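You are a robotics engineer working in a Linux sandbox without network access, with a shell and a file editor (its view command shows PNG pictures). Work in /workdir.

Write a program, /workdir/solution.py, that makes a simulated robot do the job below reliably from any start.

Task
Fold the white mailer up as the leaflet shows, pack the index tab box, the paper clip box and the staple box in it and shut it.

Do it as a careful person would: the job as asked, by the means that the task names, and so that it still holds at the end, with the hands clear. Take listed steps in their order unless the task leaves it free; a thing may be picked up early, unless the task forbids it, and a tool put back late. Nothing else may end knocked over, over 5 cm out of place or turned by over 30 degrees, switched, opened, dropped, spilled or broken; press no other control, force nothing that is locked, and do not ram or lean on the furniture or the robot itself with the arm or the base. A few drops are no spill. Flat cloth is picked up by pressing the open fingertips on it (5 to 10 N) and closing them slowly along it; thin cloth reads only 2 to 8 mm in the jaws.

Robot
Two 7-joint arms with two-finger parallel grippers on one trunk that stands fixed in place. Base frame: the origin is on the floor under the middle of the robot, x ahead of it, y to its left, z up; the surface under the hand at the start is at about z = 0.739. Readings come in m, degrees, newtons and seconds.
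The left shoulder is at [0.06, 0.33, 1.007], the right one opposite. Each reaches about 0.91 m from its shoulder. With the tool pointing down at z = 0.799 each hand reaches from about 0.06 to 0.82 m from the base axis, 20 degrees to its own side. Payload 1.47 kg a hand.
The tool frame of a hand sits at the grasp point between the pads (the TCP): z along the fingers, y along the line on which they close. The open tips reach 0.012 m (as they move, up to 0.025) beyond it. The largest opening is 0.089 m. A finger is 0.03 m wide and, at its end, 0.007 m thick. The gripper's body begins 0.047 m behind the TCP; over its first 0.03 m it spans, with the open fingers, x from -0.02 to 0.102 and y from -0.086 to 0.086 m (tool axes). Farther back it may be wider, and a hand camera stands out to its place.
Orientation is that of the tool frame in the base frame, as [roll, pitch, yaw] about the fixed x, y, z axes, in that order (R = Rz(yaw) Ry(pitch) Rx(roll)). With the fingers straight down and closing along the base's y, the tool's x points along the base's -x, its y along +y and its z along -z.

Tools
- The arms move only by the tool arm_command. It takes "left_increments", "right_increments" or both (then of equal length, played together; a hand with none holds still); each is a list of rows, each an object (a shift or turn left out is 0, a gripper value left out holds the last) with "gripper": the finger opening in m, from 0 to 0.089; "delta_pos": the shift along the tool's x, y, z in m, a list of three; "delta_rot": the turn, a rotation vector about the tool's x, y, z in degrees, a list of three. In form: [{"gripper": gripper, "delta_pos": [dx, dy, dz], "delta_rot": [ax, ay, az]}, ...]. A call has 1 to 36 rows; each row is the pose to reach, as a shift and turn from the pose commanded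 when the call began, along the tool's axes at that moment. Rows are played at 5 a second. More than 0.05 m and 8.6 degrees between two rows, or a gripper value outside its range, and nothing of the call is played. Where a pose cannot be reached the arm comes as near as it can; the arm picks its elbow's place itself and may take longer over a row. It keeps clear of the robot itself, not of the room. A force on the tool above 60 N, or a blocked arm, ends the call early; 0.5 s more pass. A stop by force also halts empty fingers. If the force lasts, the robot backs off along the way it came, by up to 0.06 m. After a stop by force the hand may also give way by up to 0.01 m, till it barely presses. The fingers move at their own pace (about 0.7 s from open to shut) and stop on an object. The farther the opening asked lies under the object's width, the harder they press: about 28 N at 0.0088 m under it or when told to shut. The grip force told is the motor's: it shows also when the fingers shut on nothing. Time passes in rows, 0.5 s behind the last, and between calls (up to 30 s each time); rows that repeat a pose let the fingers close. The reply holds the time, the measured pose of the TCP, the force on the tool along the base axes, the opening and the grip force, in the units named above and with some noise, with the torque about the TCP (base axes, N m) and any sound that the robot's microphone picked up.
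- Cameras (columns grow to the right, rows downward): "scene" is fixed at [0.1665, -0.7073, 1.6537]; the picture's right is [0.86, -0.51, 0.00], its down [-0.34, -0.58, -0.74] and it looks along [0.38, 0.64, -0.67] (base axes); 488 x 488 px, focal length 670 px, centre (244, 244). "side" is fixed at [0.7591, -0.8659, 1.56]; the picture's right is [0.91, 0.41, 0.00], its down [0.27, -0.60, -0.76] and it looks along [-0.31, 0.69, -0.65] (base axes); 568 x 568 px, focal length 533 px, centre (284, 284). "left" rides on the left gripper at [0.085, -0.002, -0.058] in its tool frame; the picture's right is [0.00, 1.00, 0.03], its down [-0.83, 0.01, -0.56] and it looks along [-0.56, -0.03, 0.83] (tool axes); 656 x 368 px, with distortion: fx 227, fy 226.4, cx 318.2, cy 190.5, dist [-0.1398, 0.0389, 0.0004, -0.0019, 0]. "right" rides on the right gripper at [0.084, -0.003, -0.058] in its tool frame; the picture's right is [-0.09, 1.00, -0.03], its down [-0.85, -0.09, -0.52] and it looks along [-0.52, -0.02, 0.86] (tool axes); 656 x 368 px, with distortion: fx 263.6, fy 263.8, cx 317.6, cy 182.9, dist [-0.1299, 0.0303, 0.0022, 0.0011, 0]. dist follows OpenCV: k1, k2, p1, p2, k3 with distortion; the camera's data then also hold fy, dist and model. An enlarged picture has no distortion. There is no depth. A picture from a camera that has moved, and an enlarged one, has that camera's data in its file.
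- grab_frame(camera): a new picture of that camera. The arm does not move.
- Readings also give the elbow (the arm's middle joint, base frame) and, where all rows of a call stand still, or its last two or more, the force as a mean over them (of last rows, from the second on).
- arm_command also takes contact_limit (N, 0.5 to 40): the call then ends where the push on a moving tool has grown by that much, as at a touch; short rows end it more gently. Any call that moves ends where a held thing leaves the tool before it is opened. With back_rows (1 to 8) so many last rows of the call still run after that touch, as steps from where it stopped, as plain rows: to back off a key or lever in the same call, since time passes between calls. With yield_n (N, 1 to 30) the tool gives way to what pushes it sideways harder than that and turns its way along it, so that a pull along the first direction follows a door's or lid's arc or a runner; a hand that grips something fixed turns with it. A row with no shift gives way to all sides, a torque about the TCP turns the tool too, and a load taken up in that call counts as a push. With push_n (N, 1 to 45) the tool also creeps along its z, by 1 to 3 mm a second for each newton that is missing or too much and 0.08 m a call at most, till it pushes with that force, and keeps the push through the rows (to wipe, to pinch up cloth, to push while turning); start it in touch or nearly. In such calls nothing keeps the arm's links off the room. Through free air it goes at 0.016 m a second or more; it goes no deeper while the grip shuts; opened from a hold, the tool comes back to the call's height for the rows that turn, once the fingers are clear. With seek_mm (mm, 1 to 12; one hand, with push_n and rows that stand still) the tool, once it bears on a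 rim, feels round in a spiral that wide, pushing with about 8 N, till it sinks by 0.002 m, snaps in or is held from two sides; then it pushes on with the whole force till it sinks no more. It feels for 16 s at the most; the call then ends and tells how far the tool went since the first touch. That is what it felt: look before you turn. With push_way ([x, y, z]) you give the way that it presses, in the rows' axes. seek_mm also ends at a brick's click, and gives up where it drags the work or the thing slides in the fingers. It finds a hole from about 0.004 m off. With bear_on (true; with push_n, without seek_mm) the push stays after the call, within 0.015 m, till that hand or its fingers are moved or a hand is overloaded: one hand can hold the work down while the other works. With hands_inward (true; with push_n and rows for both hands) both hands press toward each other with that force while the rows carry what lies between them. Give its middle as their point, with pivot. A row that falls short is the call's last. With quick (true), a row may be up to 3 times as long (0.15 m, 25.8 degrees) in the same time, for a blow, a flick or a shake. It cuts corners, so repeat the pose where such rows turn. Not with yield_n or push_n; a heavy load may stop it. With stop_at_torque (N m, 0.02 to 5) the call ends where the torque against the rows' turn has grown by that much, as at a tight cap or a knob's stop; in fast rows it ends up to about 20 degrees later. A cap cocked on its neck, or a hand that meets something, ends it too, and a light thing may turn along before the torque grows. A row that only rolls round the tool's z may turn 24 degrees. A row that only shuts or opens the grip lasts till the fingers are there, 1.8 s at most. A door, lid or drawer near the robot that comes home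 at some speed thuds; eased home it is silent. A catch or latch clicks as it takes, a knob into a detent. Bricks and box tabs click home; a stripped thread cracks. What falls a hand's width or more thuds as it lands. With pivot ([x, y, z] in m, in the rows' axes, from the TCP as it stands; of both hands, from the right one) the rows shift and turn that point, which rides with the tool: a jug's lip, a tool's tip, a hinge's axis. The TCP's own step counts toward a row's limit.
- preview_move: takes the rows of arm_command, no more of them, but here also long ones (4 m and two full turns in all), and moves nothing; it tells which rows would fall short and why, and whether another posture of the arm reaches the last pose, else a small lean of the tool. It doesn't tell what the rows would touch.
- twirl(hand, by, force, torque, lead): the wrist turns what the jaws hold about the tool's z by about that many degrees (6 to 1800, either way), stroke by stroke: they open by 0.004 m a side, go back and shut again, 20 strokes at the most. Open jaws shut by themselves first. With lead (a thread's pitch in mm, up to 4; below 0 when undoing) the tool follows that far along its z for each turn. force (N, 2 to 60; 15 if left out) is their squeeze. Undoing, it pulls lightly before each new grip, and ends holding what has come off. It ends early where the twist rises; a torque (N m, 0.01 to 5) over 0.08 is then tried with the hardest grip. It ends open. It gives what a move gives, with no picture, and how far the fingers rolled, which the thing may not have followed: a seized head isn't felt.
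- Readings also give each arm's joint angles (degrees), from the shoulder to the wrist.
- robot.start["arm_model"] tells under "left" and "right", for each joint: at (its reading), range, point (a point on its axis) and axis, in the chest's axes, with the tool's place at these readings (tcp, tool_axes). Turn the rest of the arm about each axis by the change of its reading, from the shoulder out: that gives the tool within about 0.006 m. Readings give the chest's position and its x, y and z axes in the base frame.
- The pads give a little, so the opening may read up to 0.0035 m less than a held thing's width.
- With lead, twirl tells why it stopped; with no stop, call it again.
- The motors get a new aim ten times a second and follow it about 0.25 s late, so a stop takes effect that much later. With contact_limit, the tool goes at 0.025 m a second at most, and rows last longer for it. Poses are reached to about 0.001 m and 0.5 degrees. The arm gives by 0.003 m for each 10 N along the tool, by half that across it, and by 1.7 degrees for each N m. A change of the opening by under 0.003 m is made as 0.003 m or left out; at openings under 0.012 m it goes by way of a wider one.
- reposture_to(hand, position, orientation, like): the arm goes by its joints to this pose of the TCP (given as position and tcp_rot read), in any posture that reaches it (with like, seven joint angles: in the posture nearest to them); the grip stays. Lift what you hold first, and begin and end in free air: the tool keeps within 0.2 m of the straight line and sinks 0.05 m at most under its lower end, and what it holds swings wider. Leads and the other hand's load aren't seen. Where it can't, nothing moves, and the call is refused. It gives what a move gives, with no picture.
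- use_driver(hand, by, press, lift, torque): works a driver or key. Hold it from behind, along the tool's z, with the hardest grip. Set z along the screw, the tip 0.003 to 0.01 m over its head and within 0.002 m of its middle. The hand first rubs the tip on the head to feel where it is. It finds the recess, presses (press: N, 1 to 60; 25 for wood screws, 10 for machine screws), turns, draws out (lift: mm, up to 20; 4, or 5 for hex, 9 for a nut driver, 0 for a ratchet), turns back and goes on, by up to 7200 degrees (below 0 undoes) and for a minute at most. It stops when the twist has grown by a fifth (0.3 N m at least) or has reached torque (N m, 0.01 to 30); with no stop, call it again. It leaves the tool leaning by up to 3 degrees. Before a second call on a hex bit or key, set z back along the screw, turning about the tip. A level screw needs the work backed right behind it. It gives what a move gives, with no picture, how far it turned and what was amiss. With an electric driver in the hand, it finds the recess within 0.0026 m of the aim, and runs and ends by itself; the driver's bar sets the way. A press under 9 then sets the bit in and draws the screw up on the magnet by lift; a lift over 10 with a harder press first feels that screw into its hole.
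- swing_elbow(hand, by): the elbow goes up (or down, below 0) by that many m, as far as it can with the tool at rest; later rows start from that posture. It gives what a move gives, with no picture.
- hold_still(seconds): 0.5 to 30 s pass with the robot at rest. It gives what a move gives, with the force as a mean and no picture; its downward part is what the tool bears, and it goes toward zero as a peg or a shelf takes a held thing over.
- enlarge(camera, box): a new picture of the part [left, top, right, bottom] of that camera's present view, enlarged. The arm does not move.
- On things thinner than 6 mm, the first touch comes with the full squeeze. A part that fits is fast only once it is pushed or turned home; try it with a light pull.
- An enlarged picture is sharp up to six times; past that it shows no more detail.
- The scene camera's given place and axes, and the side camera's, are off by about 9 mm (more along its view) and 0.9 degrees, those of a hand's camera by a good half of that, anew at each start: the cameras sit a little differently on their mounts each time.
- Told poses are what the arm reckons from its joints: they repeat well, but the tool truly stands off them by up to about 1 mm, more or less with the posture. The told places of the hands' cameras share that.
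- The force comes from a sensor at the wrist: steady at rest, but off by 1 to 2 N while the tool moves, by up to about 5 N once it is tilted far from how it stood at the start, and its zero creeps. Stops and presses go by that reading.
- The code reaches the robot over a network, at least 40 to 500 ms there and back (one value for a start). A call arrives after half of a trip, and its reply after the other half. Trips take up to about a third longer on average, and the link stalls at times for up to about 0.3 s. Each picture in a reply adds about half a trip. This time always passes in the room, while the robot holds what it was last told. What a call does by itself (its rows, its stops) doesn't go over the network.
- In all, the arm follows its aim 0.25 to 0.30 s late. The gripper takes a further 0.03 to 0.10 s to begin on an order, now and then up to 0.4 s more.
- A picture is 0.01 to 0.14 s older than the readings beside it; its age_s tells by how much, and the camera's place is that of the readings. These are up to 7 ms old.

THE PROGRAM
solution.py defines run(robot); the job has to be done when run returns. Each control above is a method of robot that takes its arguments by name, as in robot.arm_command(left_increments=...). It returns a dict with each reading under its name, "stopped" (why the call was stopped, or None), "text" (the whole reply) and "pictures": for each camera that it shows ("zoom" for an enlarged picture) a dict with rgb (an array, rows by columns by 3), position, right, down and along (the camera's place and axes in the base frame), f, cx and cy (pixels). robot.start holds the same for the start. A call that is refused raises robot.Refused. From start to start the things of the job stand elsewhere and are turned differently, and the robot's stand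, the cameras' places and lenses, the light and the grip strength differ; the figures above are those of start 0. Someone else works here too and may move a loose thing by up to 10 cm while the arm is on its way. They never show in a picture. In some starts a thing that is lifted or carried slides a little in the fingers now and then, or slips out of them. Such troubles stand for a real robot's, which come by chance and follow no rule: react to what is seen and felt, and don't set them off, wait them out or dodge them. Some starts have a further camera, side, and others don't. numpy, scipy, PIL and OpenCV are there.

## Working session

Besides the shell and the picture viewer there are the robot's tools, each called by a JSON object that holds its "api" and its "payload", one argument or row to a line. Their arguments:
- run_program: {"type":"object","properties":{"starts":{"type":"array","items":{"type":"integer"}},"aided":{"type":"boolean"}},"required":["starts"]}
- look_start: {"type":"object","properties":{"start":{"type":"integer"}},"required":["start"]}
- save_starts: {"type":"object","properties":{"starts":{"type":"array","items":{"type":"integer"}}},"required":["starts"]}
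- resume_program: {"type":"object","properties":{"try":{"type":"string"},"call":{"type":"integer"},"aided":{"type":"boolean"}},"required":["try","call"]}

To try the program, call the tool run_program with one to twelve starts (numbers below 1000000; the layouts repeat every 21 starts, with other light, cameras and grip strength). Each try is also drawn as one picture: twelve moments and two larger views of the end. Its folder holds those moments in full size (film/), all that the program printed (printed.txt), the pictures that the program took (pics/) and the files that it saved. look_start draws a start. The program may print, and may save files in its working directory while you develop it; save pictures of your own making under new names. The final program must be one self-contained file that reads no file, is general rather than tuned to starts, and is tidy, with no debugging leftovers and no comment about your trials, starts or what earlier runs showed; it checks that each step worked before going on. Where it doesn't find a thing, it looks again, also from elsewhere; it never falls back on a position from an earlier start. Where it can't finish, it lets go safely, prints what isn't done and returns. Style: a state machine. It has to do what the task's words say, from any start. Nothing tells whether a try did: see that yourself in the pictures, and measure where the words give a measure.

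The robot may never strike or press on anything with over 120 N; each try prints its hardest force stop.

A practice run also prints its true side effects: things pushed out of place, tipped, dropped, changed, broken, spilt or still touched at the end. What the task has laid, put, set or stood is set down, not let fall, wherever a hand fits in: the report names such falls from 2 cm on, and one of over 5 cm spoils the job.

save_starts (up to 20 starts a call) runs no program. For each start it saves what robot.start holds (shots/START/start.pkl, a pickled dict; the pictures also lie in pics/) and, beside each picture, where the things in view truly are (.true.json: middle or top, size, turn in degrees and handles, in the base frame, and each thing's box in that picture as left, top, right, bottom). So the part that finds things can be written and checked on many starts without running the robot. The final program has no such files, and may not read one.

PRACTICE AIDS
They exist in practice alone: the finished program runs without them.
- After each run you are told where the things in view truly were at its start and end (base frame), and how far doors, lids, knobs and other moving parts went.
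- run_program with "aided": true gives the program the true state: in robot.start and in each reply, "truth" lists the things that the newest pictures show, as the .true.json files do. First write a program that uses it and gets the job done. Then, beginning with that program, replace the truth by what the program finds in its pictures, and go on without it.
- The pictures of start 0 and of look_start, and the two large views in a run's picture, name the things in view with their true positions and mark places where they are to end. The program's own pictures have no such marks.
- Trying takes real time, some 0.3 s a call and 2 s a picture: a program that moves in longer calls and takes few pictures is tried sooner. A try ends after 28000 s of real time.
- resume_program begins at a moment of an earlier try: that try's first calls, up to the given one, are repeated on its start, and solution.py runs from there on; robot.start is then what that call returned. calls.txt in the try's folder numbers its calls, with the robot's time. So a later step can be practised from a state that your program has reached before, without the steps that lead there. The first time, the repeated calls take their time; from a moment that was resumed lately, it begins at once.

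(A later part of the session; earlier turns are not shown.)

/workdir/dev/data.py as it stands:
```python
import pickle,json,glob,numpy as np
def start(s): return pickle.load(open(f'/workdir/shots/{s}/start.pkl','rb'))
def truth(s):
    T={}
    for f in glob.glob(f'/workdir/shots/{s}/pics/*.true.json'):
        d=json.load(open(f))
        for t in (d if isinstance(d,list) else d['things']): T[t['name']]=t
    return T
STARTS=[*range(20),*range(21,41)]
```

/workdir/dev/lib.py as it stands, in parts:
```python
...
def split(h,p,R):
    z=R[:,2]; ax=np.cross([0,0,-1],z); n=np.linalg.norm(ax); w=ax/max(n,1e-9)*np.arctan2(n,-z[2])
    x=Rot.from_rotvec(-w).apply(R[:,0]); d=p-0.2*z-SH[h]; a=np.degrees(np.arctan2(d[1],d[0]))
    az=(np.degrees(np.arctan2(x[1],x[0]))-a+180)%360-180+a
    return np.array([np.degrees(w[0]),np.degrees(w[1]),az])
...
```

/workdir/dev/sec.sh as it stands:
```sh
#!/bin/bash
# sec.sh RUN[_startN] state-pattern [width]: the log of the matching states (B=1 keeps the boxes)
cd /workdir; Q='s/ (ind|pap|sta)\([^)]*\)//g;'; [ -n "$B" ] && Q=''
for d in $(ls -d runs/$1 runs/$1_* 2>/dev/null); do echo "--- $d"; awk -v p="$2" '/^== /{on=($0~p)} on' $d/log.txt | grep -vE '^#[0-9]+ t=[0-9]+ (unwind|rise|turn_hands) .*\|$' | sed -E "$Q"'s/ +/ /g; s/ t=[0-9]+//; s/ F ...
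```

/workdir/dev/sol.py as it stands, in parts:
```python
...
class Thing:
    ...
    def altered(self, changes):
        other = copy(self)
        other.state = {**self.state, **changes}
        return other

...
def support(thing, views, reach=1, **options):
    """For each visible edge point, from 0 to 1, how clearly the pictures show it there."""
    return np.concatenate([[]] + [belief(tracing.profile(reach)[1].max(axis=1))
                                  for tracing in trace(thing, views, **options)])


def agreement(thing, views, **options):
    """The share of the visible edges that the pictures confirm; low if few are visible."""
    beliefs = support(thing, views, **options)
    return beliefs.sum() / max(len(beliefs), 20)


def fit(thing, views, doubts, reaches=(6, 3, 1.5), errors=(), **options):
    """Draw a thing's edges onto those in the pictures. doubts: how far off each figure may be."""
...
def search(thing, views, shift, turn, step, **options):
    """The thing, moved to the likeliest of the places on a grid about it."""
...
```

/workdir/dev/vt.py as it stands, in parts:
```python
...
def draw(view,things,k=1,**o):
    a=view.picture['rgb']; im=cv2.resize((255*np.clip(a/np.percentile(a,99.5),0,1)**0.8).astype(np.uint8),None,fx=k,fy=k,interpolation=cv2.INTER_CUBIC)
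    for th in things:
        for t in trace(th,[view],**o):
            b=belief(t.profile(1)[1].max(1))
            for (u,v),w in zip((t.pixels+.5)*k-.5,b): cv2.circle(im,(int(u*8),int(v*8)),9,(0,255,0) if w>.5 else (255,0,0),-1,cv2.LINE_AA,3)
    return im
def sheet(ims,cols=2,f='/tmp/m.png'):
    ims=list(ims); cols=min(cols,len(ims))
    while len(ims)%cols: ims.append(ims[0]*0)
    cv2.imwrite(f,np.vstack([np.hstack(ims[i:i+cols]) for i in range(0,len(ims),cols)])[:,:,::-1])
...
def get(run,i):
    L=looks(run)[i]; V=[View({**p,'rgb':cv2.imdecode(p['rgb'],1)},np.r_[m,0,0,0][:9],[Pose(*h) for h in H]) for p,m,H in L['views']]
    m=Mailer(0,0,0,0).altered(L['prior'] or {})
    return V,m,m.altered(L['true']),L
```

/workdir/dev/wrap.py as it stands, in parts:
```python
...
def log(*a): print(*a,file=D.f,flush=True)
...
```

```bash
cd /workdir && dev/sec.sh 100_start163 'ears|lock the first' | head -130
```

```text
--- runs/100_start163
== fold the first ears call 247
#248 approach R(-145.7 -95.6 19.8)
 look31 0.82 err(-0.1 0.8 -0.3) 
#251 fold_ears R(-54.6 -35.8 11.6) | be-=-1 fe-=172 front=72
#252 fold_ears R(-129.9 -0.1 65.4) | fe-=89
#253 approach R(-145.1 95.2 20.5)
 look32 0.82 err(0.3 2.1 -0.1) fe-=1/89
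#256 fold_ears R(-55.7 37.8 13.1) | x=534 y=-4 back=54 be-=172
#257 fold_ears R(-130.3 0.2 65.8) | be-=90
#258 fold_ears R(-210.9 -70.1 120.5)
 look33 0.84 err(-0.1 0.1 0.1) 
 check front=71/71 back=53/54 fe-=90/89 be-=89/90
== fold the other ears call 260
#261 approach R(-146.5 0.1 26.9)
 look34 0.82 err(-0.1 0.5 0.2) be+=4/-1
#264 hold_down R(-146.2 -0.4 6.2)
#265 bear_down R(-146.4 -0.3 6.1) F(1 3 43)
#266 lift_off L(141.8 1.1 33.8)
#267 hold_side_panel L(211.2 -69.9 119.6)
#268 approach L(145.2 -94.9 20.4)
 look35 0.78 err(0.3 0.3 0.3) be+=4/-1
#271 fold_ears L(54.8 -36.1 12.6) | fe+=172
#272 fold_ears L(129.8 -0.1 64.8) | fe+=89
#273 approach L(144.5 95.0 20.0)
 look36 0.83 err(0.0 -0.5 0.5) fe+=1/89
#276 fold_ears L(54.6 37.8 12.7) F(1 -1 2) | x=540 y=-6 be+=172 back=46
#277 fold_ears L(129.7 0.2 64.9) | be+=90
#278 fold_ears L(209.6 -70.1 118.7) | back=53
 look37 0.83 err(-0.0 0.5 -0.2) 
 check front=71/71 back=52/53 fe+=90/89 be+=91/90
== lock the first side call 280
#281 approach L(208.0 -26.1 23.2) o60.0
 look38 0.84 err(0.2 -0.1 -0.3) w-=8/1
#284 feel_desk L(208.4 -24.7 5.8) o60.0
#285 feel_desk L(208.4 -25.2 4.0) o60.0
#286 feel_desk L(209.0 -25.4 2.5) o60.0
#287 feel_desk L(209.0 -25.3 2.3) o60.0
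#288 feel_desk L(209.0 -25.2 2.3) o60.0
#289 feel_desk L(208.9 -25.4 2.2) F(0 -0 3) o60.3/1
#290 pry L(201.1 -25.6 1.9) F(3 1 3) o60.9/3
#291 pry L(199.8 -25.8 2.0) F(8 -0 2) o61.5/4
#292 pry L(199.5 -25.7 1.9) F(8 -1 2) o61.5/4
#293 pry L(199.3 -25.2 2.3) F(7 -1 -0) o61.5/4 | y=-8
#294 pry L(196.7 -25.3 17.4) F(8 -0 1) o61.5/4 | r+=6 i+=7
#295 pry L(192.8 -25.3 28.6) F(8 -1 2) o61.5/4 | r+=11 i+=12
#296 pry L(171.3 -25.5 56.0) F(6 -1 5) o61.5/4 | i+=41
#297 pry L(210.5 -24.9 58.8) o60.0 | r+=1 i+=17
 look39 0.84 err(0.1 0.2 -0.4) w-=11/1
 check i+=18/17
#300 lift_off R(-142.4 1.9 34.4) | x=537
#301 approach R(-75.3 10.2 92.6) o79.5
 look40 0.80 err(-0.4 0.6 -0.2) w-=11/1
#304 draw R(-74.7 10.3 79.7) F(-1 -1 28) o79.5
 look41 0.81 err(-0.2 0.4 -0.2) w-=9/1
 check front=72/71 back=53/54
#307 draw R(-76.5 3.1 74.4) F(-2 -1 20) o49.2 | back=79 be-=85 fe-=85 front=80
 look42 0.78 err(-0.0 -0.2 -0.3) 
 check front=81/80 back=78/79
#310 raise_side L(270.3 -14.8 30.9) | y=-3 yaw=86 back=85 be-=73 fe-=75 front=86
#311 raise_side L(94.7 -14.5 91.1) | fe-=77 o+=88 r+=5 i+=24
 look43 0.76 err(-0.5 -0.1 0.4) w+=5/1
 check o+=87/88
 look44 0.76 err(-0.5 -0.0 0.2) 
 check front=86/86 back=86/85
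#316 draw R(-78.3 3.0 70.2) F(-2 -1 15) o48.3 | y=-1 yaw=84 o+=90
 look45 0.77 err(-0.3 -0.7 0.4) 
 check front=88/86 back=87/85
#319 fold_rim L(81.0 -17.2 79.6) F(5 -1 3) | x=540 r+=30 i+=33
#320 fold_rim L(69.6 -15.4 61.1) F(-0 -0 3) | o+=88 r+=96 i+=26
#321 fold_rim L(179.9 -14.9 62.1) | o+=50 r+=47 i+=18
#322 roll_side L(202.2 -14.1 45.4) o54.3 | back=87
#323 roll_side L(68.3 -14.8 49.6) F(3 0 0) o55.5/2 | be-=71 o+=90 r+=81 i+=26
#324 roll_side L(72.3 -15.4 34.4) F(2 0 3) o44.7/2 | y=-3 r+=99 i+=32 front=88
#325 roll_side L(83.2 -13.9 20.5) o25.5/2 stopped in row 2 (left hand): the held thing left the tool | be-=75 fe-=81 r+=97 i+=65 front=86
#326 roll_side R(-80.5 1.2 70.3) F(-4 -0 18) o48.3 | be-=74 fe-=77 i+=66 front=87
#327 roll_side L(83.9 -14.4 20.6) F(3 1 -0) o25.5/2 | y=-1 be-=70 fe-=74 front=90
#328 pinch_side L(80.7 -13.0 10.9) F(2 -1 2) o34.8/2 | be-=67 fe-=72 i+=58
#329 pinch_side L(92.4 -12.1 9.8) F(4 1 3) o9.6/25 | r+=69 i+=111 front=91
#330 pinch_side L(90.9 -11.9 9.1) F(2 1 -0) o14.7/3 | i+=105
#331 pinch_side L(82.3 -12.4 83.2) o50.1 | x=545 y=21 yaw=82 be+=89 o-=24 be-=60 fe-=69 o+=88 r+=66 i+=74
 LOOK46 FAILED
!! FAILURE lock the first side : the mailer is not seen as it should be
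#334 let_go L(83.0 -20.9 188.3) o74.7 | o+=53 r+=54 i+=57
#335 let_go R(-155.2 3.0 98.8) o71.7 | x=549 y=-13 o-=10 be-=70
#336 rise L(83.0 -20.8 262.8) o75.3 R(-155.5 3.3 278.5) o71.7 | be+=84
#342 study L(210.0 -70.3 120.2) R(-209.5 -69.7 119.7)
 look47 0.74 err(0.5 0.7 0.1) front=77/91 back=61/87 fe+=96/89 be+=94/84 r+=86/54 i+=100/57
== lock the first side call 344
#345 approach R(-146.7 0.6 26.4) | back=62 front=77
 look48 0.71 err(1.0 1.4 0.3) fe+=98/89 be+=76/84 r+=86/54 i+=100/57
#348 hold_down R(-145.7 -0.4 6.3) | o-=1
#349 bear_down R(-145.8 -0.6 6.2) F(2 1 42) | yaw=84
#350 hold_side_panel L(209.9 -69.6 120.7)
#351 lift_off R(-144.1 0.3 33.3) | y=-11 o-=6
#352 approach R(-74.1 7.6 92.3) o63.3
 look49 0.69 err(-0.3 -0.8 0.1) fe+=96/89 be+=76/84 r+=87/54 i+=100/57
#355 draw R(-78.2 10.3 66.5) F(0 0 2) o63.3 | x=551 y=11 o-=12 back=64 be-=48 fe-=52 o+=51 front=80
 LOOK50 FAILED
 CHECK FAILED the mailer is not seen as it should be
!! FAILURE lock the first side : the mailer is not seen as it should be
#358 let_go L(260.7 -71.9 199.3) | be-=46
#359 let_go R(-155.4 10.0 102.3) o87.9 | x=547 y=-17 o-=9 back=59 be-=68 fe-=68 front=75
#366 study L(210.5 -70.1 120.1) R(-209.6 -70.5 119.8)
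 look51 0.76 err(-0.1 0.1 0.3) fe+=101/89 be+=76/84 r+=87/54 i+=100/57
== lock the first side call 368
#369 approach R(-146.9 -0.3 26.5)
 look52 0.73 err(0.6 1.0 0.4) fe+=102/89 be+=76/84 r+=87/54 i+=99/57
#372 hold_down R(-146.3 -0.2 6.3) | yaw=86 o-=-0
#373 bear_down R(-146.0 -0.2 6.2) F(1 1 41)
#374 hold_side_panel L(209.8 -68.5 119.7)
#375 lift_off R(-144.1 0.2 33.5) | x=545 o-=5
#376 approach R(-75.0 9.6 91.7) o69.3
 look53 0.69 err(0.2 0.3 0.1) be+=76/84 r+=87/54 i+=100/57
#379 draw R(-78.0 13.0 66.0) F(-1 0 2) o69.3 | x=548 y=5 o-=11 back=61 be-=43 fe-=52 front=78
 LOOK54 FAILED
 CHECK FAILED the mailer is not seen as it should be
!! FAILURE lock the first side : the mailer is not seen as it should be
#382 let_go L(259.3 -70.5 198.2) | o-=10 be-=41
#383 let_go R(-155.0 12.1 102.2) o88.8 | x=544 y=-20 yaw=88 o-=8 back=58 be-=64 fe-=67 front=75
#390 study L(209.8 -70.3 120.5) R(-210.8 -69.8 121.2)
 look55 0.77 err(0.8 -0.0 -0.4) fe+=95/89 be+=70/84 r+=87/54 i+=99/57
== lock the first side call 392
#393 approach R(-146.5 -0.9 26.0)
 look56 0.74 err(1.2 0.8 -0.3) fe+=96/89 be+=70/84 r+=87/54 i+=99/57
#396 hold_down R(-146.7 -1.2 6.2) | o-=-0
#397 bear_down R(-146.8 -1.2 6.0) F(1 3 43)
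#398 hold_side_panel L(209.6 -71.4 119.3)
#399 lift_off R(-144.8 1.0 34.9) | x=542 y=-18 o-=4
#400 approach R(-74.8 11.0 91.9) o71.1
```

```bash
cd /workdir && for d in runs/100_*; do echo "-- $d"; awk '/^== /{on=($0~"lock the first"); if(on)n++} on&&n==1' $d/log.txt | grep -E '^#[0-9]+ t=[0-9]+ (draw|raise_side|fold_rim|roll_side|pinch_side|lock_side|lift_off)|check front' | sed -E 's/^#[0-9]+ t=[0-9]+ //; s/ (ind|pap|sta)\([^)]*\)//g; s/ L\([^|]*(left the tool)[^|]*\|/ STOP/; s/ L\([^|]*(click)[^|]*\|/ CLICK/; s/ L\([^|]*\|//; s/ (i\+|o\+|w.|lid|.e\+)=-?[0-9]+//g; s/_side//; s/ \|//; s/ +/ /g' | grep -E '=|R\(|CLICK|STOP' | tr '\n' ';' | cut -c1-900; echo; done
```

```text
-- runs/100_start147
lift_off R(-143.5 0.8 33.5) F(-0 0 -1) ;draw R(-76.0 2.2 78.0) F(-1 -1 24) o63.1 back=70; check front=71/71 back=69/70;draw R(-77.3 1.0 73.2) F(-4 0 21) o46.4 back=82 be-=84 fe-=86 front=81; check front=81/81 back=81/82;raise back=84 be-=82 fe-=83 front=83;raise r+=6; check front=84/83 back=84/84;draw R(-78.1 1.2 70.2) F(-3 -1 16) o42.0 ; check front=87/83 back=87/84;fold_rim r+=34 be-=80;fold_rim r+=91;fold_rim r+=45;roll back=89 front=88;roll r+=77;roll r+=96;roll r+=99;pinch x=540 r+=70 be-=78;pinch r+=79;lock CLICK r+=95 be-=76;lift_off R(-79.4 3.3 98.9) F(-0 -0 -1) o41.1 x=537 yaw=90 fe-=82;

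-- runs/100_start149
lift_off R(-143.6 -0.7 35.0) F(-1 -0 0) ;draw R(-80.3 1.4 72.9) F(-5 -7 18) o50.5 back=76 be-=72; check front=80/80 back=79/79;raise back=84 be-=58;raise x=539 r+=8; check front=80/80 back=84/84;draw R(-81.1 3.0 67.3) F(-4 -6 11) o44.4 yaw=89 be-=61; check front=80/80 back=86/84;draw R(-81.0 4.2 65.2) F(-4 -7 11) o38.9 ; check front=80/80 back=88/84;draw R(-81.1 4.1 63.5) F(-4 -7 12) o35.7 ; check front=80/80 back=88/84;draw R(-80.8 4.2 62.3) F(-4 -8 12) o33.9 ; check front=80/80 back=88/84;draw R(-80.6 3.9 62.2) F(-4 -7 12) o33.9 ;fold_rim r+=37;fold_rim r+=99;fold_rim r+=53;roll back=90;roll y=-12 yaw=86 r+=80;roll r+=96;roll STOP r+=98 be-=64;roll R(-81.4 4.5 61.9) F(-5 -10 14) o32.5 ;pinch be-=66 front=76;pinch y=-9 r+=79 be-=64 front=79;pinch r+=76;pinch x=537 r+=71 be-=66 fe-=-34;pinch r+=78 front=77;lock CLICK r+=80;lock r+=95;lock x=535;lift_off R(-79.4 1.8 91.3) F(0 -0 -0) o32.5

-- runs/100_start152
lift_off R(-145.3 0.5 34.0) F(-1 0 0) ;draw R(-76.0 1.5 77.3) F(-2 -1 21) o64.3 back=70; check front=69/69 back=68/70;draw R(-76.7 1.9 73.1) F(-3 1 20) o45.1 fe-=88 front=79 be-=86 back=80; check front=79/79 back=79/80;raise fe-=87;raise r+=6 be-=84; check front=80/80 back=81/81;draw R(-77.5 1.2 68.7) F(-2 -1 16) o34.1 ; check front=89/80 back=87/81;fold_rim x=529 yaw=86 r+=32;fold_rim r+=94;fold_rim r+=47;roll front=88 back=88;roll r+=78;roll r+=96;roll STOP y=-11 r+=99 fe-=89 be-=86;roll R(-76.3 0.7 69.2) F(-3 1 22) o32.4 fe-=91 be-=89;pinch r+=71 fe-=88 be-=86;pinch r+=80 front=90;pinch CLICK;lock r+=94 be-=84;lift_off R(-77.1 1.5 98.2) F(-1 -0 1) o36.7 y=-9 fe-=86;

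-- runs/100_start157
lift_off R(-143.3 -0.9 35.9) F(1 -1 1) ;draw R(-75.5 2.1 78.4) F(0 -2 26) o63.3 back=68; check front=71/71 back=68/69;draw R(-76.0 1.2 74.2) F(-0 -2 24) o44.8 front=80 be-=88 back=80; check front=81/81 back=80/81;raise fe-=86 front=83 be-=85 back=82;raise r+=5; check front=84/83 back=83/82;draw R(-77.2 0.8 70.0) F(-1 -2 18) o39.2 ; check front=87/83 back=87/82;fold_rim be-=83 r+=29;fold_rim r+=98;fold_rim r+=49;roll front=88 back=88;roll r+=79;roll yaw=84 r+=99;roll STOP fe-=88 be-=85;roll R(-77.5 0.4 69.7) F(-2 -2 23) o39.2 fe-=86;roll fe-=83 front=90 be-=82;pinch fe-=81 be-=79;pinch y=-5 r+=69;pinch y=-2 fe-=78 be-=75 o-=2 r+=57; check front=93/91 back=91/88;draw R(-78.8 1.6 67.5) F(-1 -1 16) o47.9 y=2 fe-=74 be-=71; check front=92/91 back=90/88;draw R(-79.4 0.6 68.8) F(-2 -2 17) o53.2 x=521 y=4 fe-=71; check front=89/91 back=89/88;draw R(-78.1 0.7 68.8) F(-1 -2 16) o53.2 y=8; check fr

-- runs/100_start158
lift_off R(-144.3 0.9 35.6) F(0 -0 0) ;draw R(-75.4 2.9 77.7) F(-1 -0 24) o65.2 ; check front=73/70 back=67/68;draw R(-76.5 0.7 73.5) F(-2 0 22) o46.0 be-=88 back=81 fe-=87 front=79; check front=81/80 back=81/82;raise be-=85 back=83 fe-=84 front=81;raise r+=6; check front=82/81 back=83/83;draw R(-77.4 1.1 69.2) F(-2 -1 17) o39.2 be-=83; check front=87/81 back=88/83;fold_rim x=531 r+=30;fold_rim r+=95;fold_rim r+=47;roll back=89;roll yaw=85 front=88 r+=78;roll STOP y=-10 be-=86 fe-=89 front=86 r+=98;roll R(-78.5 0.6 68.7) F(-3 1 21) o39.2 be-=83 fe-=85 front=88;roll be-=81 fe-=83;roll STOP be-=83 fe-=85;roll R(-78.0 0.4 69.0) F(-2 -0 20) o39.6 ;pinch be-=80 fe-=82 front=90;pinch x=533 y=-8 r+=70;lock be-=77 r+=55;lock r+=52; check front=91/91 back=93/89;draw R(-78.9 0.8 68.1) F(-3 -1 17) o47.2 y=-6 be-=75 fe-=78; check front=90/91 back=90/89;draw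 R(-78.8 1.8 68.0) F(-3 -0 16) o49.2 x=535 

-- runs/100_start163
lift_off R(-142.4 1.9 34.4) F(0 -0 -0) x=537;draw R(-74.7 10.3 79.7) F(-1 -1 28) o79.5 ; check front=72/71 back=53/54;draw R(-76.5 3.1 74.4) F(-2 -1 20) o49.2 back=79 be-=85 fe-=85 front=80; check front=81/80 back=78/79;raise y=-3 yaw=86 back=85 be-=73 fe-=75 front=86;raise fe-=77 r+=5; check front=86/86 back=86/85;draw R(-78.3 3.0 70.2) F(-2 -1 15) o48.3 y=-1 yaw=84; check front=88/86 back=87/85;fold_rim x=540 r+=30;fold_rim r+=96;fold_rim r+=47;roll back=87;roll be-=71 r+=81;roll y=-3 r+=99 front=88;roll STOP be-=75 fe-=81 r+=97 front=86;roll R(-80.5 1.2 70.3) F(-4 -0 18) o48.3 be-=74 fe-=77 front=87;roll y=-1 be-=70 fe-=74 front=90;pinch be-=67 fe-=72;pinch r+=69 front=91;pinch x=545 y=21 yaw=82 o-=24 be-=60 fe-=69 r+=66;

-- runs/100_start165
lift_off R(-145.1 -0.8 34.7) F(-1 -0 1) y=-10 yaw=90;draw R(-75.5 1.6 78.5) F(-2 -3 24) o66.4 back=68; check front=69/70 back=68/68;draw R(-77.1 0.8 73.3) F(-4 -2 21) o46.1 back=82 fe-=86 be-=83; check front=82/70 back=81/83;raise back=84 front=83 fe-=83 be-=80;raise r+=5; check front=84/83 back=85/84;draw R(-78.4 1.9 70.1) F(-4 -2 18) o41.6 ; check front=88/83 back=87/84;fold_rim r+=35 fe-=85;fold_rim r+=92;fold_rim r+=45;roll back=88;roll r+=77 front=88;roll STOP r+=97 front=86 fe-=90 be-=86;roll R(-78.2 1.3 69.4) F(-5 -1 22) o41.6 front=88 fe-=86 be-=82;roll front=91 fe-=82 be-=78;pinch r+=69;pinch y=-8 r+=56 be-=75;lock r+=58 fe-=80;lock r+=52 be-=74; check front=93/91 back=92/88;draw R(-80.1 1.4 68.7) F(-5 -1 18) o51.2 fe-=76 be-=71; check front=90/91 back=90/88;draw R(-80.5 0.2 72.5) F(-6 -1 24) o51.7 fe-=77 be-=75; check front=84/91 back=86/88;draw R(-78.9 2.0 67.4) F(-3 -1 16) o4

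-- runs/100_start166
lift_off R(-142.9 0.3 35.1) F(1 -0 0) ;draw R(-75.5 1.0 78.4) F(0 -1 24) o64.5 back=69; check front=70/70 back=68/69;draw R(-76.8 0.8 73.6) F(-1 1 20) o45.2 fe-=85 front=83 back=80 be-=85; check front=83/83 back=80/81;raise fe-=80 front=86 back=83 be-=82;raise r+=6; check front=86/86 back=83/83;draw R(-78.6 -0.4 69.9) F(-2 -2 16) o42.0 ; check front=89/86 back=86/83;draw R(-79.3 -1.0 69.9) F(-2 -0 18) o42.5 ; check front=88/86 back=87/83;fold_rim r+=34 fe-=82;fold_rim yaw=90 r+=95;fold_rim r+=46;roll front=88 back=87;roll r+=78 fe-=84;roll STOP r+=97 fe-=86 front=86 be-=84;roll R(-78.2 -0.9 69.8) F(-3 -1 20) o41.3 fe-=82 front=88 be-=82;roll fe-=79 front=90 be-=79;roll STOP y=-8;roll R(-78.0 -1.0 70.3) F(-3 -0 22) o41.3 fe-=83 front=88 be-=82;pinch fe-=81 be-=81;pinch r+=70 front=91 be-=78;pinch r+=78;lock CLICK r+=95;lift_off R(-78.5 1.5 99.1) F(1 -0 0) o40.5 y=-6;
```

```bash
cd /workdir && python3 - <<'EOF'
import glob,re,collections
C=collections.Counter()
for f in sorted(glob.glob('runs/*/log.txt')):
    if int(f[5:8])<70: continue
    last={}
    for l in open(f):
        if not l.startswith('#'): continue
        m=re.search(r'stopped in row (\d+) \((\w+) hand\): the held',l)
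        if m:
            h=m.group(2)[0].upper(); C[(l.split()[2],'squeezed before' if '/' in last.get(h,'') else 'free before')]+=1
            if '/' not in last.get(h,''): print(f[5:-8],last.get(h),'->',l[:110].strip())
        for h,body in re.findall(r' ([LR])(\([^)]*\) F\([^)]*\)(?: o[0-9./]+)?)',l): last[h]=body
print(C)
EOF
dev/sec.sh 100_start147 'lock the first' | grep -E 'roll_side|pinch_side'; dev/sec.sh 100_start166 'lock the first' | grep -E 'roll_side|pinch_side'
```

```text
070_start9 (75.5 -13.9 65.4) F(0 -1 1) o72.9 -> #216 t=364 lock_side L(82.5 -13.7 25.4) F(-0 -1 1) o23.7/1 stopped in row 7 (left hand): the held thing left t
079_start4 (171.9 -176.6 8.1) F(-0 -0 0) o48.3 -> #27 t=53 pick_up R(171.8 -176.7 8.0) F(-0 0 -0) o47.1 heard: crack stopped in row 3 (right hand): the held thi
081_start12 (320.4 350.1 17.0) F(0 0 0) o74.9 -> #24 t=46 exp R(320.2 352.1 13.1) F(0 0 -0) o53.1 heard: crack stopped in row 3 (right hand): the held thing le
084_start112 (64.0 -18.3 21.6) F(16 6 21) o83.5 -> #377 t=624 lock_side L(79.1 -14.6 23.3) F(0 0 0) o58.2/4 stopped in row 4 (left hand): the held thing left the
084_start117 (-76.0 -0.2 74.5) F(-1 -1 20) o52.0 -> #430 t=718 draw_walls R(-73.9 4.3 74.7) F(-0 1 3) o33.1/1 stopped in row 3 (right hand): the held thing left t
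084_start121 (79.9 -13.9 50.1) F(-0 1 1) o72.8 -> #299 t=423 lock_side L(82.5 -16.5 25.4) F(0 0 1) o24.8/3 stopped in row 5 (left hand): the held thing left the
085_start112 (-79.1 -13.4 49.0) F(2 1 1) o73.0 -> #336 t=545 roll_side R(-83.2 -16.5 24.1) F(2 0 -0) o25.3/1 stopped in row 5 (right hand): the held thing left
086_start107 (79.5 -14.5 49.2) F(-1 -1 1) o73.2 -> #280 t=374 roll_side L(82.5 -16.6 24.5) F(-0 -0 0) o25.6/2 stopped in row 5 (left hand): the held thing left t
092_start66 (91.8 -14.0 56.1) F(-1 -1 2) o76.3 -> #312 t=474 roll_side L(83.3 -15.8 24.3) F(-0 -0 2) o25.2/1 stopped in row 5 (left hand): the held thing left t
092_start66 (-91.9 -14.1 56.4) F(0 -1 2) o75.9 -> #364 t=559 roll_side R(-82.8 -16.0 24.0) F(-0 -0 1) o25.5/2 stopped in row 5 (right hand): the held thing left
092_start71 (91.4 -14.6 55.5) F(-0 -2 1) o75.7 -> #253 t=366 roll_side L(82.5 -16.5 25.0) F(0 -1 1) o25.2/2 stopped in row 5 (left hand): the held thing left th
096_start72 (-91.4 -13.9 56.2) F(-1 0 1) o76.0 -> #307 t=440 roll_side R(-83.8 -15.7 22.9) F(-2 0 2) o25.4/3 stopped in row 5 (right hand): the held thing left
096_start80 (91.5 -14.2 56.3) F(-1 -1 1) o76.0 -> #276 t=403 roll_side L(82.9 -16.2 24.6) F(-1 -0 0) o25.6/2 stopped in row 5 (left hand): the held thing left t
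100_start149 (71.8 -14.0 33.0) F(-0 0 1) o45.5 -> #325 t=604 roll_side L(80.8 -15.7 25.2) F(0 1 1) o25.5/2 stopped in row 2 (left hand): the held thing left the
100_start166 (72.6 -14.4 31.9) F(-0 0 1) o44.5 -> #410 t=556 roll_side L(82.3 -13.8 22.1) F(-0 1 0) o25.3/2 stopped in row 2 (left hand): the held thing left th
Counter({('roll_side', 'squeezed before'): 22, ('pry', 'squeezed before'): 21, ('roll_side', 'free before'): 9, ('lock_side', 'squeezed before'): 6, ('pick_up', 'squeezed before'): 4, ('lock_side', 'free before'): 3, ('tuck_in', 'squeezed before'): 2, ('_exp', 'squeezed before'): 2, ('pick_up', 'free before'): 1, ('exp', 'free before'): 1, ('draw_walls', 'free before'): 1, ('press_lid', 'squeezed before'): 1})
#288 roll_side L(202.6 -13.6 46.6) o55.2 | back=89 front=88
#289 roll_side L(67.7 -14.3 50.8) F(3 2 1) o55.7/2 | i+=28 r+=77 o+=90
#290 roll_side L(73.1 -15.4 35.7) F(3 -0 4) o44.9/2 | i+=34 r+=96
#291 roll_side L(82.9 -16.4 26.4) F(3 -1 6) o24.9/3 | i+=60 r+=99
#292 pinch_side L(79.9 -11.9 9.1) F(-2 0 -1) o34.1 | be+=89
#293 pinch_side L(91.9 -13.2 10.7) o9.7/29 | x=540 i+=110 r+=70 be-=78
#294 pinch_side L(90.2 -12.5 9.0) o13.2 | i+=101 r+=79
#295 pinch_side L(82.4 -11.8 82.6) o50.4
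#405 roll_side L(202.3 -13.9 46.7) o55.3 | front=88 back=87
#406 roll_side L(66.9 -14.6 49.7) o55.3/1 | i+=28 r+=78 o+=90 fe-=84
#407 roll_side L(72.1 -13.8 33.4) o44.5 stopped in row 2 (left hand): the held thing left the tool | i+=35 r+=97 fe-=86 front=86 be-=84
#408 roll_side R(-78.2 -0.9 69.8) F(-3 -1 20) o41.3 | fe-=82 front=88 be-=82
#409 roll_side L(72.6 -14.4 31.9) o44.5 | fe-=79 front=90 be-=79
#410 roll_side L(82.3 -13.8 22.1) o25.3/2 stopped in row 2 (left hand): the held thing left the tool | y=-8 i+=62
#411 roll_side R(-78.0 -1.0 70.3) F(-3 -0 22) o41.3 | fe-=83 front=88 be-=82
#412 roll_side L(82.3 -14.3 21.9) F(1 3 1) o25.3/2
#413 pinch_side L(79.2 -12.9 9.4) F(-2 1 -0) o34.5 | i+=60 fe-=81 be-=81
#414 pinch_side L(91.6 -14.5 10.9) F(1 0 2) o9.2/28 | i+=110 r+=70 front=91 be-=78
#415 pinch_side L(90.6 -13.2 9.6) o13.2 | i+=101 r+=78
#416 pinch_side L(82.4 -12.9 84.3) o50.0
```

```bash
cd /workdir && dev/sec.sh 100_start152 'tuck|press the lid' | head -75; dev/sec.sh 100_start158 'tuck the flap|press the lid|wings' | tail -42
```

```text
--- runs/100_start152
== fold the tuck flap call 510
#511 off_wing R(-160.8 -42.8 122.4) o16.1 | w-=88
#512 fold_tuck R(-99.4 -37.2 169.7) o49.9
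 look66 0.83 err(0.1 -1.4 0.3) 
#515 fold_tuck R(-57.5 -38.0 169.3) o3.1/22 | x=442 y=-2 yaw=88 w+=95
#516 off_wing L(161.5 -42.3 121.9) o16.1 | x=445 y=0 yaw=90 w+=88 lid=39 tuck=2
#517 fold_tuck L(10.8 1.3 149.6) o84.5 | back=91
#518 fold_tuck L(10.1 -9.1 140.9) o84.7
#519 fold_tuck L(10.3 -14.5 120.0) o71.3 R(-57.1 -43.8 127.0) F(-1 -1 2) o3.1/22 | x=439 tuck=78
#520 fold_tuck L(10.4 -16.0 116.5) o71.3 | lid=40
#521 fold_tuck R(-57.6 -43.9 126.5) o13.9 | lid=43 tuck=70
#522 fold_tuck R(-98.9 -42.9 126.2) o13.9 | x=437
#523 fold_tuck R(-117.5 -15.0 103.0) o13.9
== tuck the flap in call 523
#524 approach R(-92.6 -14.7 85.7) | tuck=68
 look67 0.74 err(-0.4 0.0 -1.4) 
#527 approach R(-92.9 -15.7 85.8)
 look68 0.73 err(-0.5 0.1 -1.3) 
#530 hold_wall R(-88.9 -14.9 75.4) F(-3 -0 0) | x=434 lid=45 tuck=66
#531 hold_wall R(-89.6 -13.7 68.3) F(-1 0 22)
#532 tuck_in L(10.0 -13.5 100.1) F(0 -2 3) o54.7/2 | lid=50 tuck=108
 look69 0.74 err(-0.8 -0.1 -1.4) 
#535 tuck_in L(9.5 -25.8 80.5) F(-1 -2 5) o49.9/2 | lid=68 tuck=104
#536 tuck_in L(9.7 -35.0 61.4) F(1 4 4) o70.8/3 | lid=80 tuck=98
#537 tuck_in L(10.0 -36.9 151.0) o69.6
 look70 0.85 err(-0.2 -0.8 -1.0) 
== press the lid home call 539
#540 press_lid L(0.6 -21.1 99.9)
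#541 press_lid L(-0.4 -30.0 67.4) F(0 1 2) | lid=88 tuck=91
#542 press_lid L(-0.1 -30.0 63.1) F(2 3 9) | lid=91 tuck=88
#543 press_lid L(50.1 -29.7 118.6)
#544 lift_off R(-90.1 -15.3 98.1)
#545 press_lid L(210.3 -70.3 120.0) R(-209.4 -70.2 120.6)
 look71 0.74 err(0.9 0.1 -0.8) lid=61/91 tuck=105/88
 CHECK FAILED the panel lid stands at 61 degrees
!! FAILURE press the lid home : the panel lid stands at 61 degrees
#548 let_go R(-261.5 -69.6 200.5)
#549 let_go L(258.4 -70.8 199.8)
#556 study L(209.7 -69.8 118.9) R(-210.1 -69.5 118.8)
 look72 0.76 err(0.9 -0.0 -0.7) lid=61/91 tuck=107/88
== fold the tuck flap call 558
== tuck the flap in call 558
#559 approach R(-93.6 -15.0 85.3)
 look73 0.69 err(0.4 -0.7 -0.8) lid=61/91 tuck=106/88
#562 hold_wall R(-88.5 -15.5 74.7)
#563 hold_wall R(-89.4 -14.5 68.3) F(-0 -1 23)
== press the lid home call 563
#564 press_lid L(-0.3 -4.2 126.4)
#565 press_lid L(-0.0 -30.2 66.4)
#566 press_lid L(-0.3 -30.0 63.5) F(1 4 8)
#567 press_lid L(50.2 -30.6 118.6)
#568 lift_off R(-89.1 -13.9 98.2) F(-2 -1 0)
#569 press_lid L(210.3 -70.1 119.8) R(-210.5 -70.6 119.6)
 look74 0.76 err(0.4 0.3 -0.8) lid=61/91 tuck=106/88
 CHECK FAILED the panel lid stands at 61 degrees
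!! FAILURE press the lid home : the panel lid stands at 61 degrees
#572 let_go R(-261.0 -70.8 199.8)
#573 let_go L(259.8 -70.0 199.4)
#580 study L(209.8 -68.7 119.2) R(-209.1 -71.1 120.5) F(-2 -1 0)
 look75 0.77 err(0.5 0.2 -0.8) lid=61/91 tuck=107/88
== fold the tuck flap call 582
== tuck the flap in call 582
#583 approach R(-92.6 -14.3 85.0) F(-2 -0 -0)
 look76 0.69 err(0.1 -0.6 -0.9) lid=62/91 tuck=107/88
#586 hold_wall R(-88.6 -15.8 75.1)
#587 hold_wall R(-89.0 -15.0 68.1) F(-1 -1 22)
== press the lid home call 587
#588 press_lid L(-0.1 -3.9 126.5)
#589 press_lid L(-0.1 -29.9 67.0)
#590 press_lid L(0.3 -29.9 63.7) F(1 2 8)
#591 press_lid L(50.5 -29.9 118.8)
#592 lift_off R(-90.0 -15.0 98.0) F(-2 -1 -0)
#593 press_lid L(210.0 -70.1 120.7) R(-210.2 -70.8 119.9)
 look77 0.72 err(0.5 -0.1 -0.9) lid=60/92 tuck=1/88
--- runs/100_start158
== fold the wings call 527
#534 approach L(210.1 -71.5 120.8) R(-209.5 -70.0 119.9)
 look71 0.85 err(-1.2 0.4 -0.1) 
#537 fold_wings L(118.9 40.8 176.8) o40.0 R(-118.2 40.3 176.1) o40.0
#538 fold_wings L(118.6 46.4 131.7) o2.8/25 R(-118.4 45.5 131.6) o2.8/24
#539 fold_wings L(78.4 11.2 127.4) o3.2/25 R(-78.1 11.5 127.0) o2.8/25 | x=447 w-=96 w+=98
#540 fold_wings L(78.3 -16.4 91.0) o3.2/25 R(-78.6 -15.8 91.1) F(1 1 3) o3.2/25 | x=445 lid=41
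== tuck the flap in call 553
#554 approach R(-92.6 -15.0 85.0)
 LOOK73 FAILED
!! FAILURE tuck the flap in : the mailer is not seen as it should be
#557 let_go R(-147.0 -14.7 160.7) | lid=50
#558 let_go L(10.1 -1.5 221.8) o88.8 | x=451 tuck=37 lid=33
#565 study L(209.9 -70.1 120.8) R(-210.1 -70.6 119.0)
 look74 0.84 err(-0.1 -0.6 0.4) 
== fold the wings call 567
#574 approach L(210.9 -70.8 119.4) R(-209.8 -69.7 120.8)
 look75 0.84 err(0.0 -0.3 0.4) 
== tuck the flap in call 594
#595 approach R(-93.3 -15.4 85.4) | lid=48
 look78 0.55 err(-0.9 1.8 0.2) lid=42/48 tuck=71/56
#598 approach R(-93.2 -15.4 85.8)
 look79 0.55 err(-0.9 1.9 0.3) lid=42/48 tuck=71/55
#601 hold_wall R(-88.2 -15.2 75.2) | y=1 tuck=55 w-=90
#602 hold_wall R(-89.2 -13.5 68.6) F(1 -0 22)
#603 tuck_in L(8.1 -14.5 101.5) F(-0 -3 4) o54.8/2 | x=434 tuck=106 lid=51
 look80 0.68 err(-0.5 2.0 -0.8) 
#606 tuck_in L(8.9 -26.4 78.7) F(-1 -2 3) o49.2/2 | tuck=104 lid=69
#607 tuck_in L(9.9 -36.3 60.8) F(2 2 2) o70.8/1 | tuck=98 lid=81
#608 tuck_in L(10.2 -37.5 150.9) o70.4
 look81 0.82 err(-0.3 1.4 0.0) 
== press the lid home call 610
#611 press_lid L(0.2 -21.2 98.3)
#612 press_lid L(-0.3 -30.3 67.6) F(1 1 3) | tuck=91 w-=88 lid=88
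#613 press_lid L(-0.4 -30.3 63.1) F(2 2 9) | tuck=88 lid=91
#614 press_lid L(49.9 -29.8 118.0)
#615 lift_off R(-88.7 -13.1 97.9)
#616 press_lid L(209.5 -70.2 120.5) R(-210.0 -69.7 120.1)
 look82 0.83 err(0.7 1.4 -0.1) 
 check lid=91/91
```

```bash
cd /workdir && cat dev/lidbench.py; cat dev/bench.py; cat dev/vt.py; cat dev/py
```

```text
from vt import *
import glob,os,multiprocessing as mp
def one(a):
    run,i=a; V,m,t,L=get(run,i); m.locked=set(L.get('locked') or ())
    t0=time.process_time(); f=find_mailer(m,V,['lid'])
    return '%s %d %s lid %.0f/%.0f tuck %.0f/%.0f w %.0f %.0f a=%.2f cpu %.0f'%(run,i,L['state'][:9],f['lid'],t['lid'],f['tuck'],t['tuck'],f['wing',1],f['wing',-1],agreement(f,V),time.process_time()-t0)
if __name__=='__main__':
    cv2.setNumThreads(1)
    for d in sorted(glob.glob('runs/092*')+glob.glob('runs/086*')):
        run=os.path.basename(d); I=[i for i,L in enumerate(looks(run)) if L['prior'] and L['prior']['tuck']>30 and 'lid' in (L.get('unsure') or ())][:4]
        with mp.Pool(2) as p: print(*p.map(one,[(run,i) for i in I],1),sep='\n')
        sys.modules['vt']._L.clear()
# offline: replay find_mailer on recorded looks. usage: bench.py mode runs...
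from vt import *
import glob,multiprocessing as mp
def short(k): return k if isinstance(k,str) else ''.join(w[0] for w in k[0].split())+'+-'[k[1]<0]
def one(a):
    run,i,mode=a
    V,m,t,L=get(run,i)
    if len(V)!=2 or not L['prior'] or L['state'] in('find the things','make room','place the blank','calibrate') or L['state'].startswith('pack'): return
    if m['back']>60: m.locked={'base'}
    un=L.get('unsure')
    if un is None: un=[k for k in PANELS if m[k]!=0 and float(m[k]*10).is_integer() and m[k]!=-10 and m[k] not in (90,94,86,89)]
    if mode=='all': un=list(PANELS)
    elif mode=='check' and not un: return
    t0=time.process_time(); f=find_mailer(m,V,un)
    bad=['%s=%.0f/%.0f(%.0f)'%(short(k),f[k],t[k],m[k]) for k in PANELS if k in L['true'] and abs(f[k]-t[k])>(6 if k in('front','back') else 12) and (k in un or k in('front','back')) and not (isinstance(k,tuple) and k[0] in('rim','inner'))]
    for s in SIDES:
        a,b=(sum(x[k,s] for k in('outer','rim','inner')) for x in(f,t))
        if abs(a-b)>10 and ('inner',s) in un: bad.append('sum%d=%.0f/%.0f'%(s,a,b))
    e=norm((f.origin-t.origin)[:2])*1000
    if e>2: bad.append('xy=%.1f'%e)
    return run,i,L['state'],agreement(f,V),bad,time.process_time()-t0
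if __name__=='__main__':
    cv2.setNumThreads(1)
    runs=[os.path.basename(d) for r in sys.argv[2:] for d in sorted(glob.glob('/workdir/runs/%s*'%r)) if os.path.exists(d+'/looks.pkl')] if (os:=__import__('os')) else 0
    R=[]
    for run in runs:
        n=len(looks(run))
        with mp.Pool(2) as p: R+=[r for r in p.map(one,[(run,i,sys.argv[1]) for i in range(n)],1) if r]
        vt=sys.modules['vt']; vt._L.clear()
    for r in R:
        if r[4] or r[3]<.68: print(r[0],r[1],r[2][:22],'%.2f'%r[3],*r[4])
    print(len(R),'looks',sum(bool(r[4]) for r in R),'bad; cpu %.2f'%np.mean([r[5] for r in R]))
import pickle,time,sys
sys.path.insert(0,'/workdir/dev')
from sol import *
from data import truth,start,STARTS
np.set_printoptions(precision=2,suppress=True,linewidth=170)
def survey(s):
    M={1:np.zeros(9),-1:np.zeros(9)}
    return M,[View(p,M[side],[Pose(*h) for h in H]) for side,(p,H) in pickle.load(open(f'/workdir/runs/058_start{s}/views.pkl','rb'))]
def draw(view,things,k=1,**o):
    a=view.picture['rgb']; im=cv2.resize((255*np.clip(a/np.percentile(a,99.5),0,1)**0.8).astype(np.uint8),None,fx=k,fy=k,interpolation=cv2.INTER_CUBIC)
    for th in things:
        for t in trace(th,[view],**o):
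            b=belief(t.profile(1)[1].max(1))
            for (u,v),w in zip((t.pixels+.5)*k-.5,b): cv2.circle(im,(int(u*8),int(v*8)),9,(0,255,0) if w>.5 else (255,0,0),-1,cv2.LINE_AA,3)
    return im
def sheet(ims,cols=2,f='/tmp/m.png'):
    ims=list(ims); cols=min(cols,len(ims))
    while len(ims)%cols: ims.append(ims[0]*0)
    cv2.imwrite(f,np.vstack([np.hstack(ims[i:i+cols]) for i in range(0,len(ims),cols)])[:,:,::-1])
_L={}
def looks(run):
    if run not in _L: _L[run]=pickle.load(open(f'/workdir/runs/{run}/looks.pkl','rb'))
    return _L[run]
def get(run,i):
    L=looks(run)[i]; V=[View({**p,'rgb':cv2.imdecode(p['rgb'],1)},np.r_[m,0,0,0][:9],[Pose(*h) for h in H]) for p,m,H in L['views']]
    m=Mailer(0,0,0,0).altered(L['prior'] or {})
    return V,m,m.altered(L['true']),L
#!/bin/bash
PYTHONPATH=/workdir/dev:$PYTHONPATH exec python3 "$@"
```

```bash
cd /workdir && cat > /tmp/v.py <<'EOF'
from vt import *
V,m,t,L=get('100_start152',71)
g=t.altered(dict(lid=61,tuck=105))
for x in (t,g):
    fit(x,V,dict(x=.002,y=.002,yaw=1,lid=3,tuck=3)); s=support(x,V); print(x['lid'],len(s),s.mean(),np.sum(s-.6))
ims=[draw(v,[t]) for v in V]+[draw(v,[g]) for v in V]
V,m,t,L=get('100_start158',73); print({k:(round(m[k],3),round(t[k],3)) for k in ('x','y','yaw','lid','tuck')},L['fresh'],agreement(t,V))
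ims+=[draw(v,[t]) for v in V]
sheet(ims)
EOF
dev/py /tmp/v.py
```

```text
91.94828893366184 231 0.8787440954348742 64.38988604545591
61.06462260439054 323 0.7363873639258617 44.05311854805332
{'x': (np.float64(0.443), 0.429), 'y': (np.float64(0.0), -0.001), 'yaw': (np.float64(89.017), 89.0), 'lid': (42, 50.0), 'tuck': (72, 51.8)} ['tuck', ('wing', -1), ('rim', -1), 'lid', ('front ear', -1), ('outer', -1), ('inner', -1), ('back ear', -1), ('wing', 1), 'front', ('rim', 1)] 0.6220145191026866
```

View /tmp/m.png

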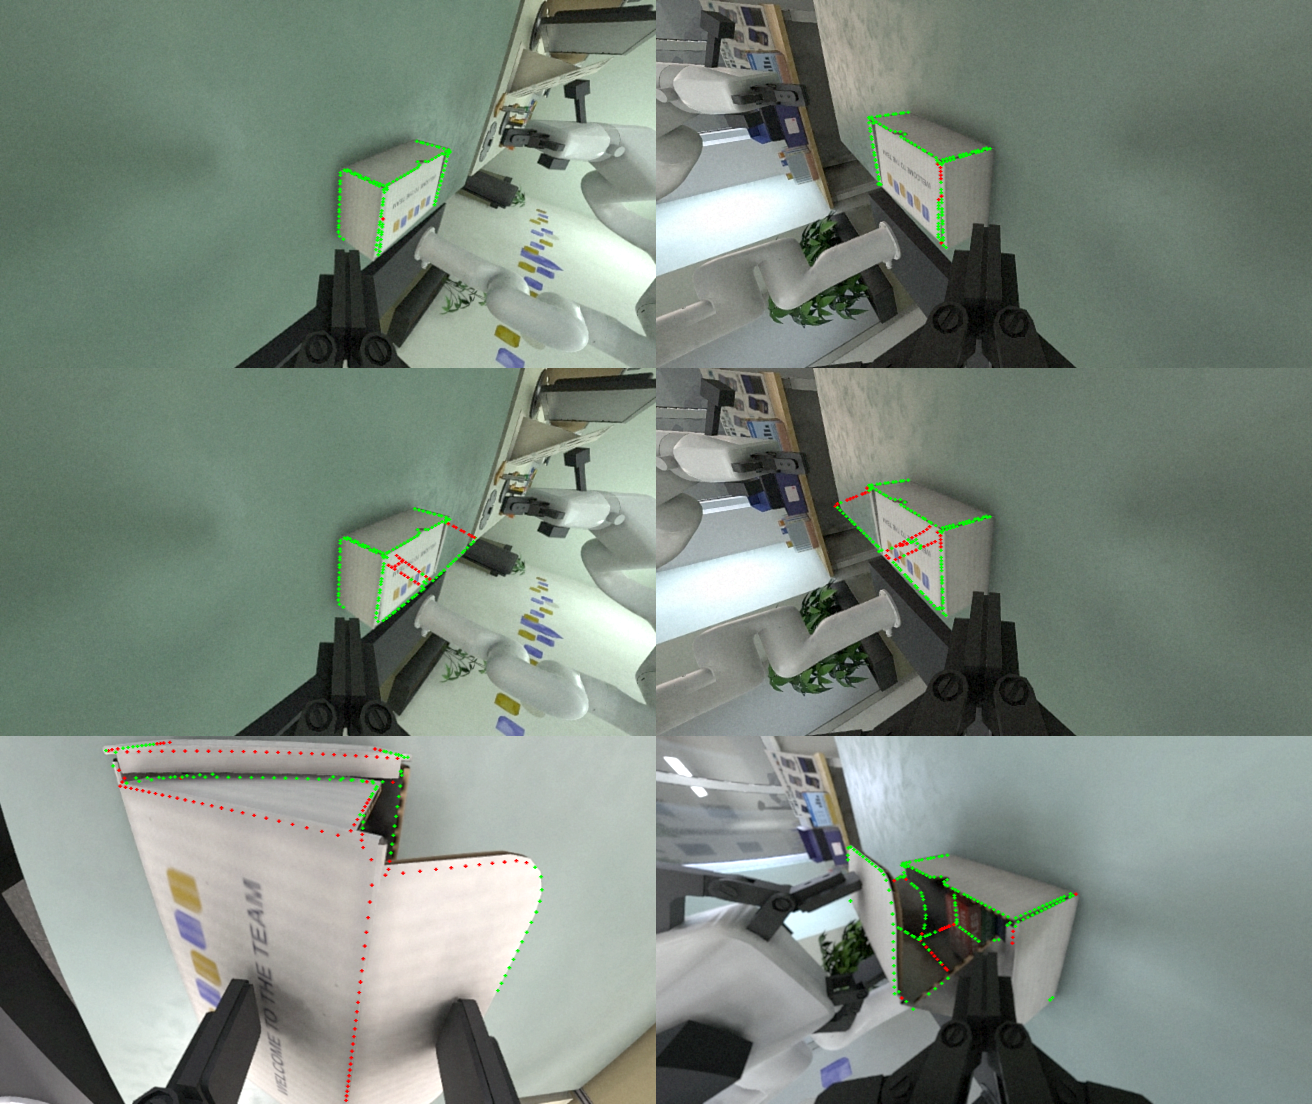

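```bash
cd /workdir && for d in runs/100_* runs/096_start7[2-8]; do echo -n "${d#runs/}: "; awk '/^== /{on=($0~"fold the tuck|tuck the flap"); if(on)n++} on&&n<=2' $d/log.txt | grep -E '^#|look' | head -16 | sed -E 's/^#[0-9]+ t=[0-9]+ //; s/ (ind|pap|sta)\([^)]*\)//g; s/ [LR]\([^|]*\|//; s/ (w.|back|y|yaw)=-?[0-9]+//g; s/ err\([^)]*\)//; s/fold_tuck/f/; s/ +/ /g' | tr '\n' ';' | cut -c1-330; echo; done
```

```text
100_start147: off_wing;f; look63 0.79/97;f;off_wing x=445 tuck=2 lid=39;f;f;f x=438 tuck=76 lid=42;f;f tuck=66 lid=46;f;f;approach; look64 0.65 tuck=71/64;approach x=436 tuck=64; look65 0.65 tuck=69/63;

100_start149: off_wing x=446;f; look71 0.66 front=89/80 fe+=90/-50 fe-=90/-51;f x=444 tuck=3 fe+=-50;off_wing lid=40;f tuck=4;f;f tuck=79 lid=42 fe-=-52;f;f tuck=72;f x=442;f;approach; look72 0.70 front=89/80 fe+=90/-51 fe-=90/-52;hold_wall;hold_wall;

100_start152: off_wing;f; look66 0.83 ;f x=442;off_wing x=445 lid=39 tuck=2;f;f;f x=439 tuck=78;f lid=40;f lid=43 tuck=70;f x=437;f;approach tuck=68; look67 0.74 ;approach; look68 0.73 ;

100_start157: off_wing x=444;f; look74 0.83 ;f;off_wing x=447 lid=39 tuck=3;f;f;f x=432 lid=44 tuck=73;f;f lid=49 tuck=55;f;f x=430 tuck=53;approach; look75 0.60 lid=42/50 tuck=72/53;approach lid=50 tuck=52; look76 0.58 lid=42/50 tuck=71/52;

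100_start158: off_wing;f x=443; look72 0.75 ;f;off_wing x=446 tuck=3 lid=38;f;f;f x=432 tuck=74 lid=44;f;f tuck=56 lid=48;f;f x=430 tuck=53;approach;let_go lid=50;let_go x=451 tuck=37 lid=33;rise;

100_start163: 
100_start165: off_wing;f x=448; look73 0.82 ;f;off_wing x=450 tuck=2 lid=38;f;f;f x=444 tuck=79 lid=40;f;f x=438 tuck=67 lid=45;f;f x=436 tuck=63;approach lid=46; look74 0.62 tuck=71/62;approach tuck=61; look75 0.60 tuck=71/61;

100_start166: off_wing;f; look75 0.82 ;f;off_wing;f tuck=2;f x=448;f x=442 tuck=78;f;f lid=44 tuck=70;f x=440;f tuck=67;approach x=438 lid=45; look76 0.69 tuck=72/66;approach tuck=66; look77 0.68 tuck=71/66;

096_start72: off_wing;f; look61 0.85 ;f x=445;off_wing tuck=2 lid=40;f x=447;f;f x=441 tuck=77 lid=42;f;f x=439 tuck=68 lid=44;f;f x=437 tuck=66;approach lid=45; look62 0.66 tuck=71/65;approach; look63 0.68 tuck=70/64;

096_start75: off_wing;f; look91 0.79 ;f;off_wing x=445 lid=39 tuck=2;f;f;f x=441 lid=41 tuck=80;f;f tuck=76;f;f;approach; look92 0.73 ;hold_wall;hold_wall x=439;

096_start76: off_wing;f; look70 0.81 ;f x=443;off_wing x=448 tuck=3 lid=38;f;f;f x=436 tuck=76 lid=42;f;f tuck=62 lid=46;f;f x=434 tuck=60;approach; look71 0.59 lid=42/47 tuck=71/59;approach tuck=58; look72 0.59 lid=43/47 tuck=71/58;

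096_start77: off_wing;f; look63 0.81 ;f;off_wing x=449 tuck=2 lid=39;f;f;f x=440 tuck=76 lid=42;f;f x=438 tuck=64 lid=45;f;f x=436 tuck=61;approach lid=47; look64 0.61 lid=43/47 tuck=72/60;approach tuck=59; look65 0.59 lid=43/48 tuck=71/59;

096_start78: off_wing;f; look82 0.85/97;f;off_wing lid=39 tuck=2;f;f;f lid=41 tuck=80;f;f tuck=75;f;f;approach; look83 0.78 ;hold_wall;hold_wall;
```

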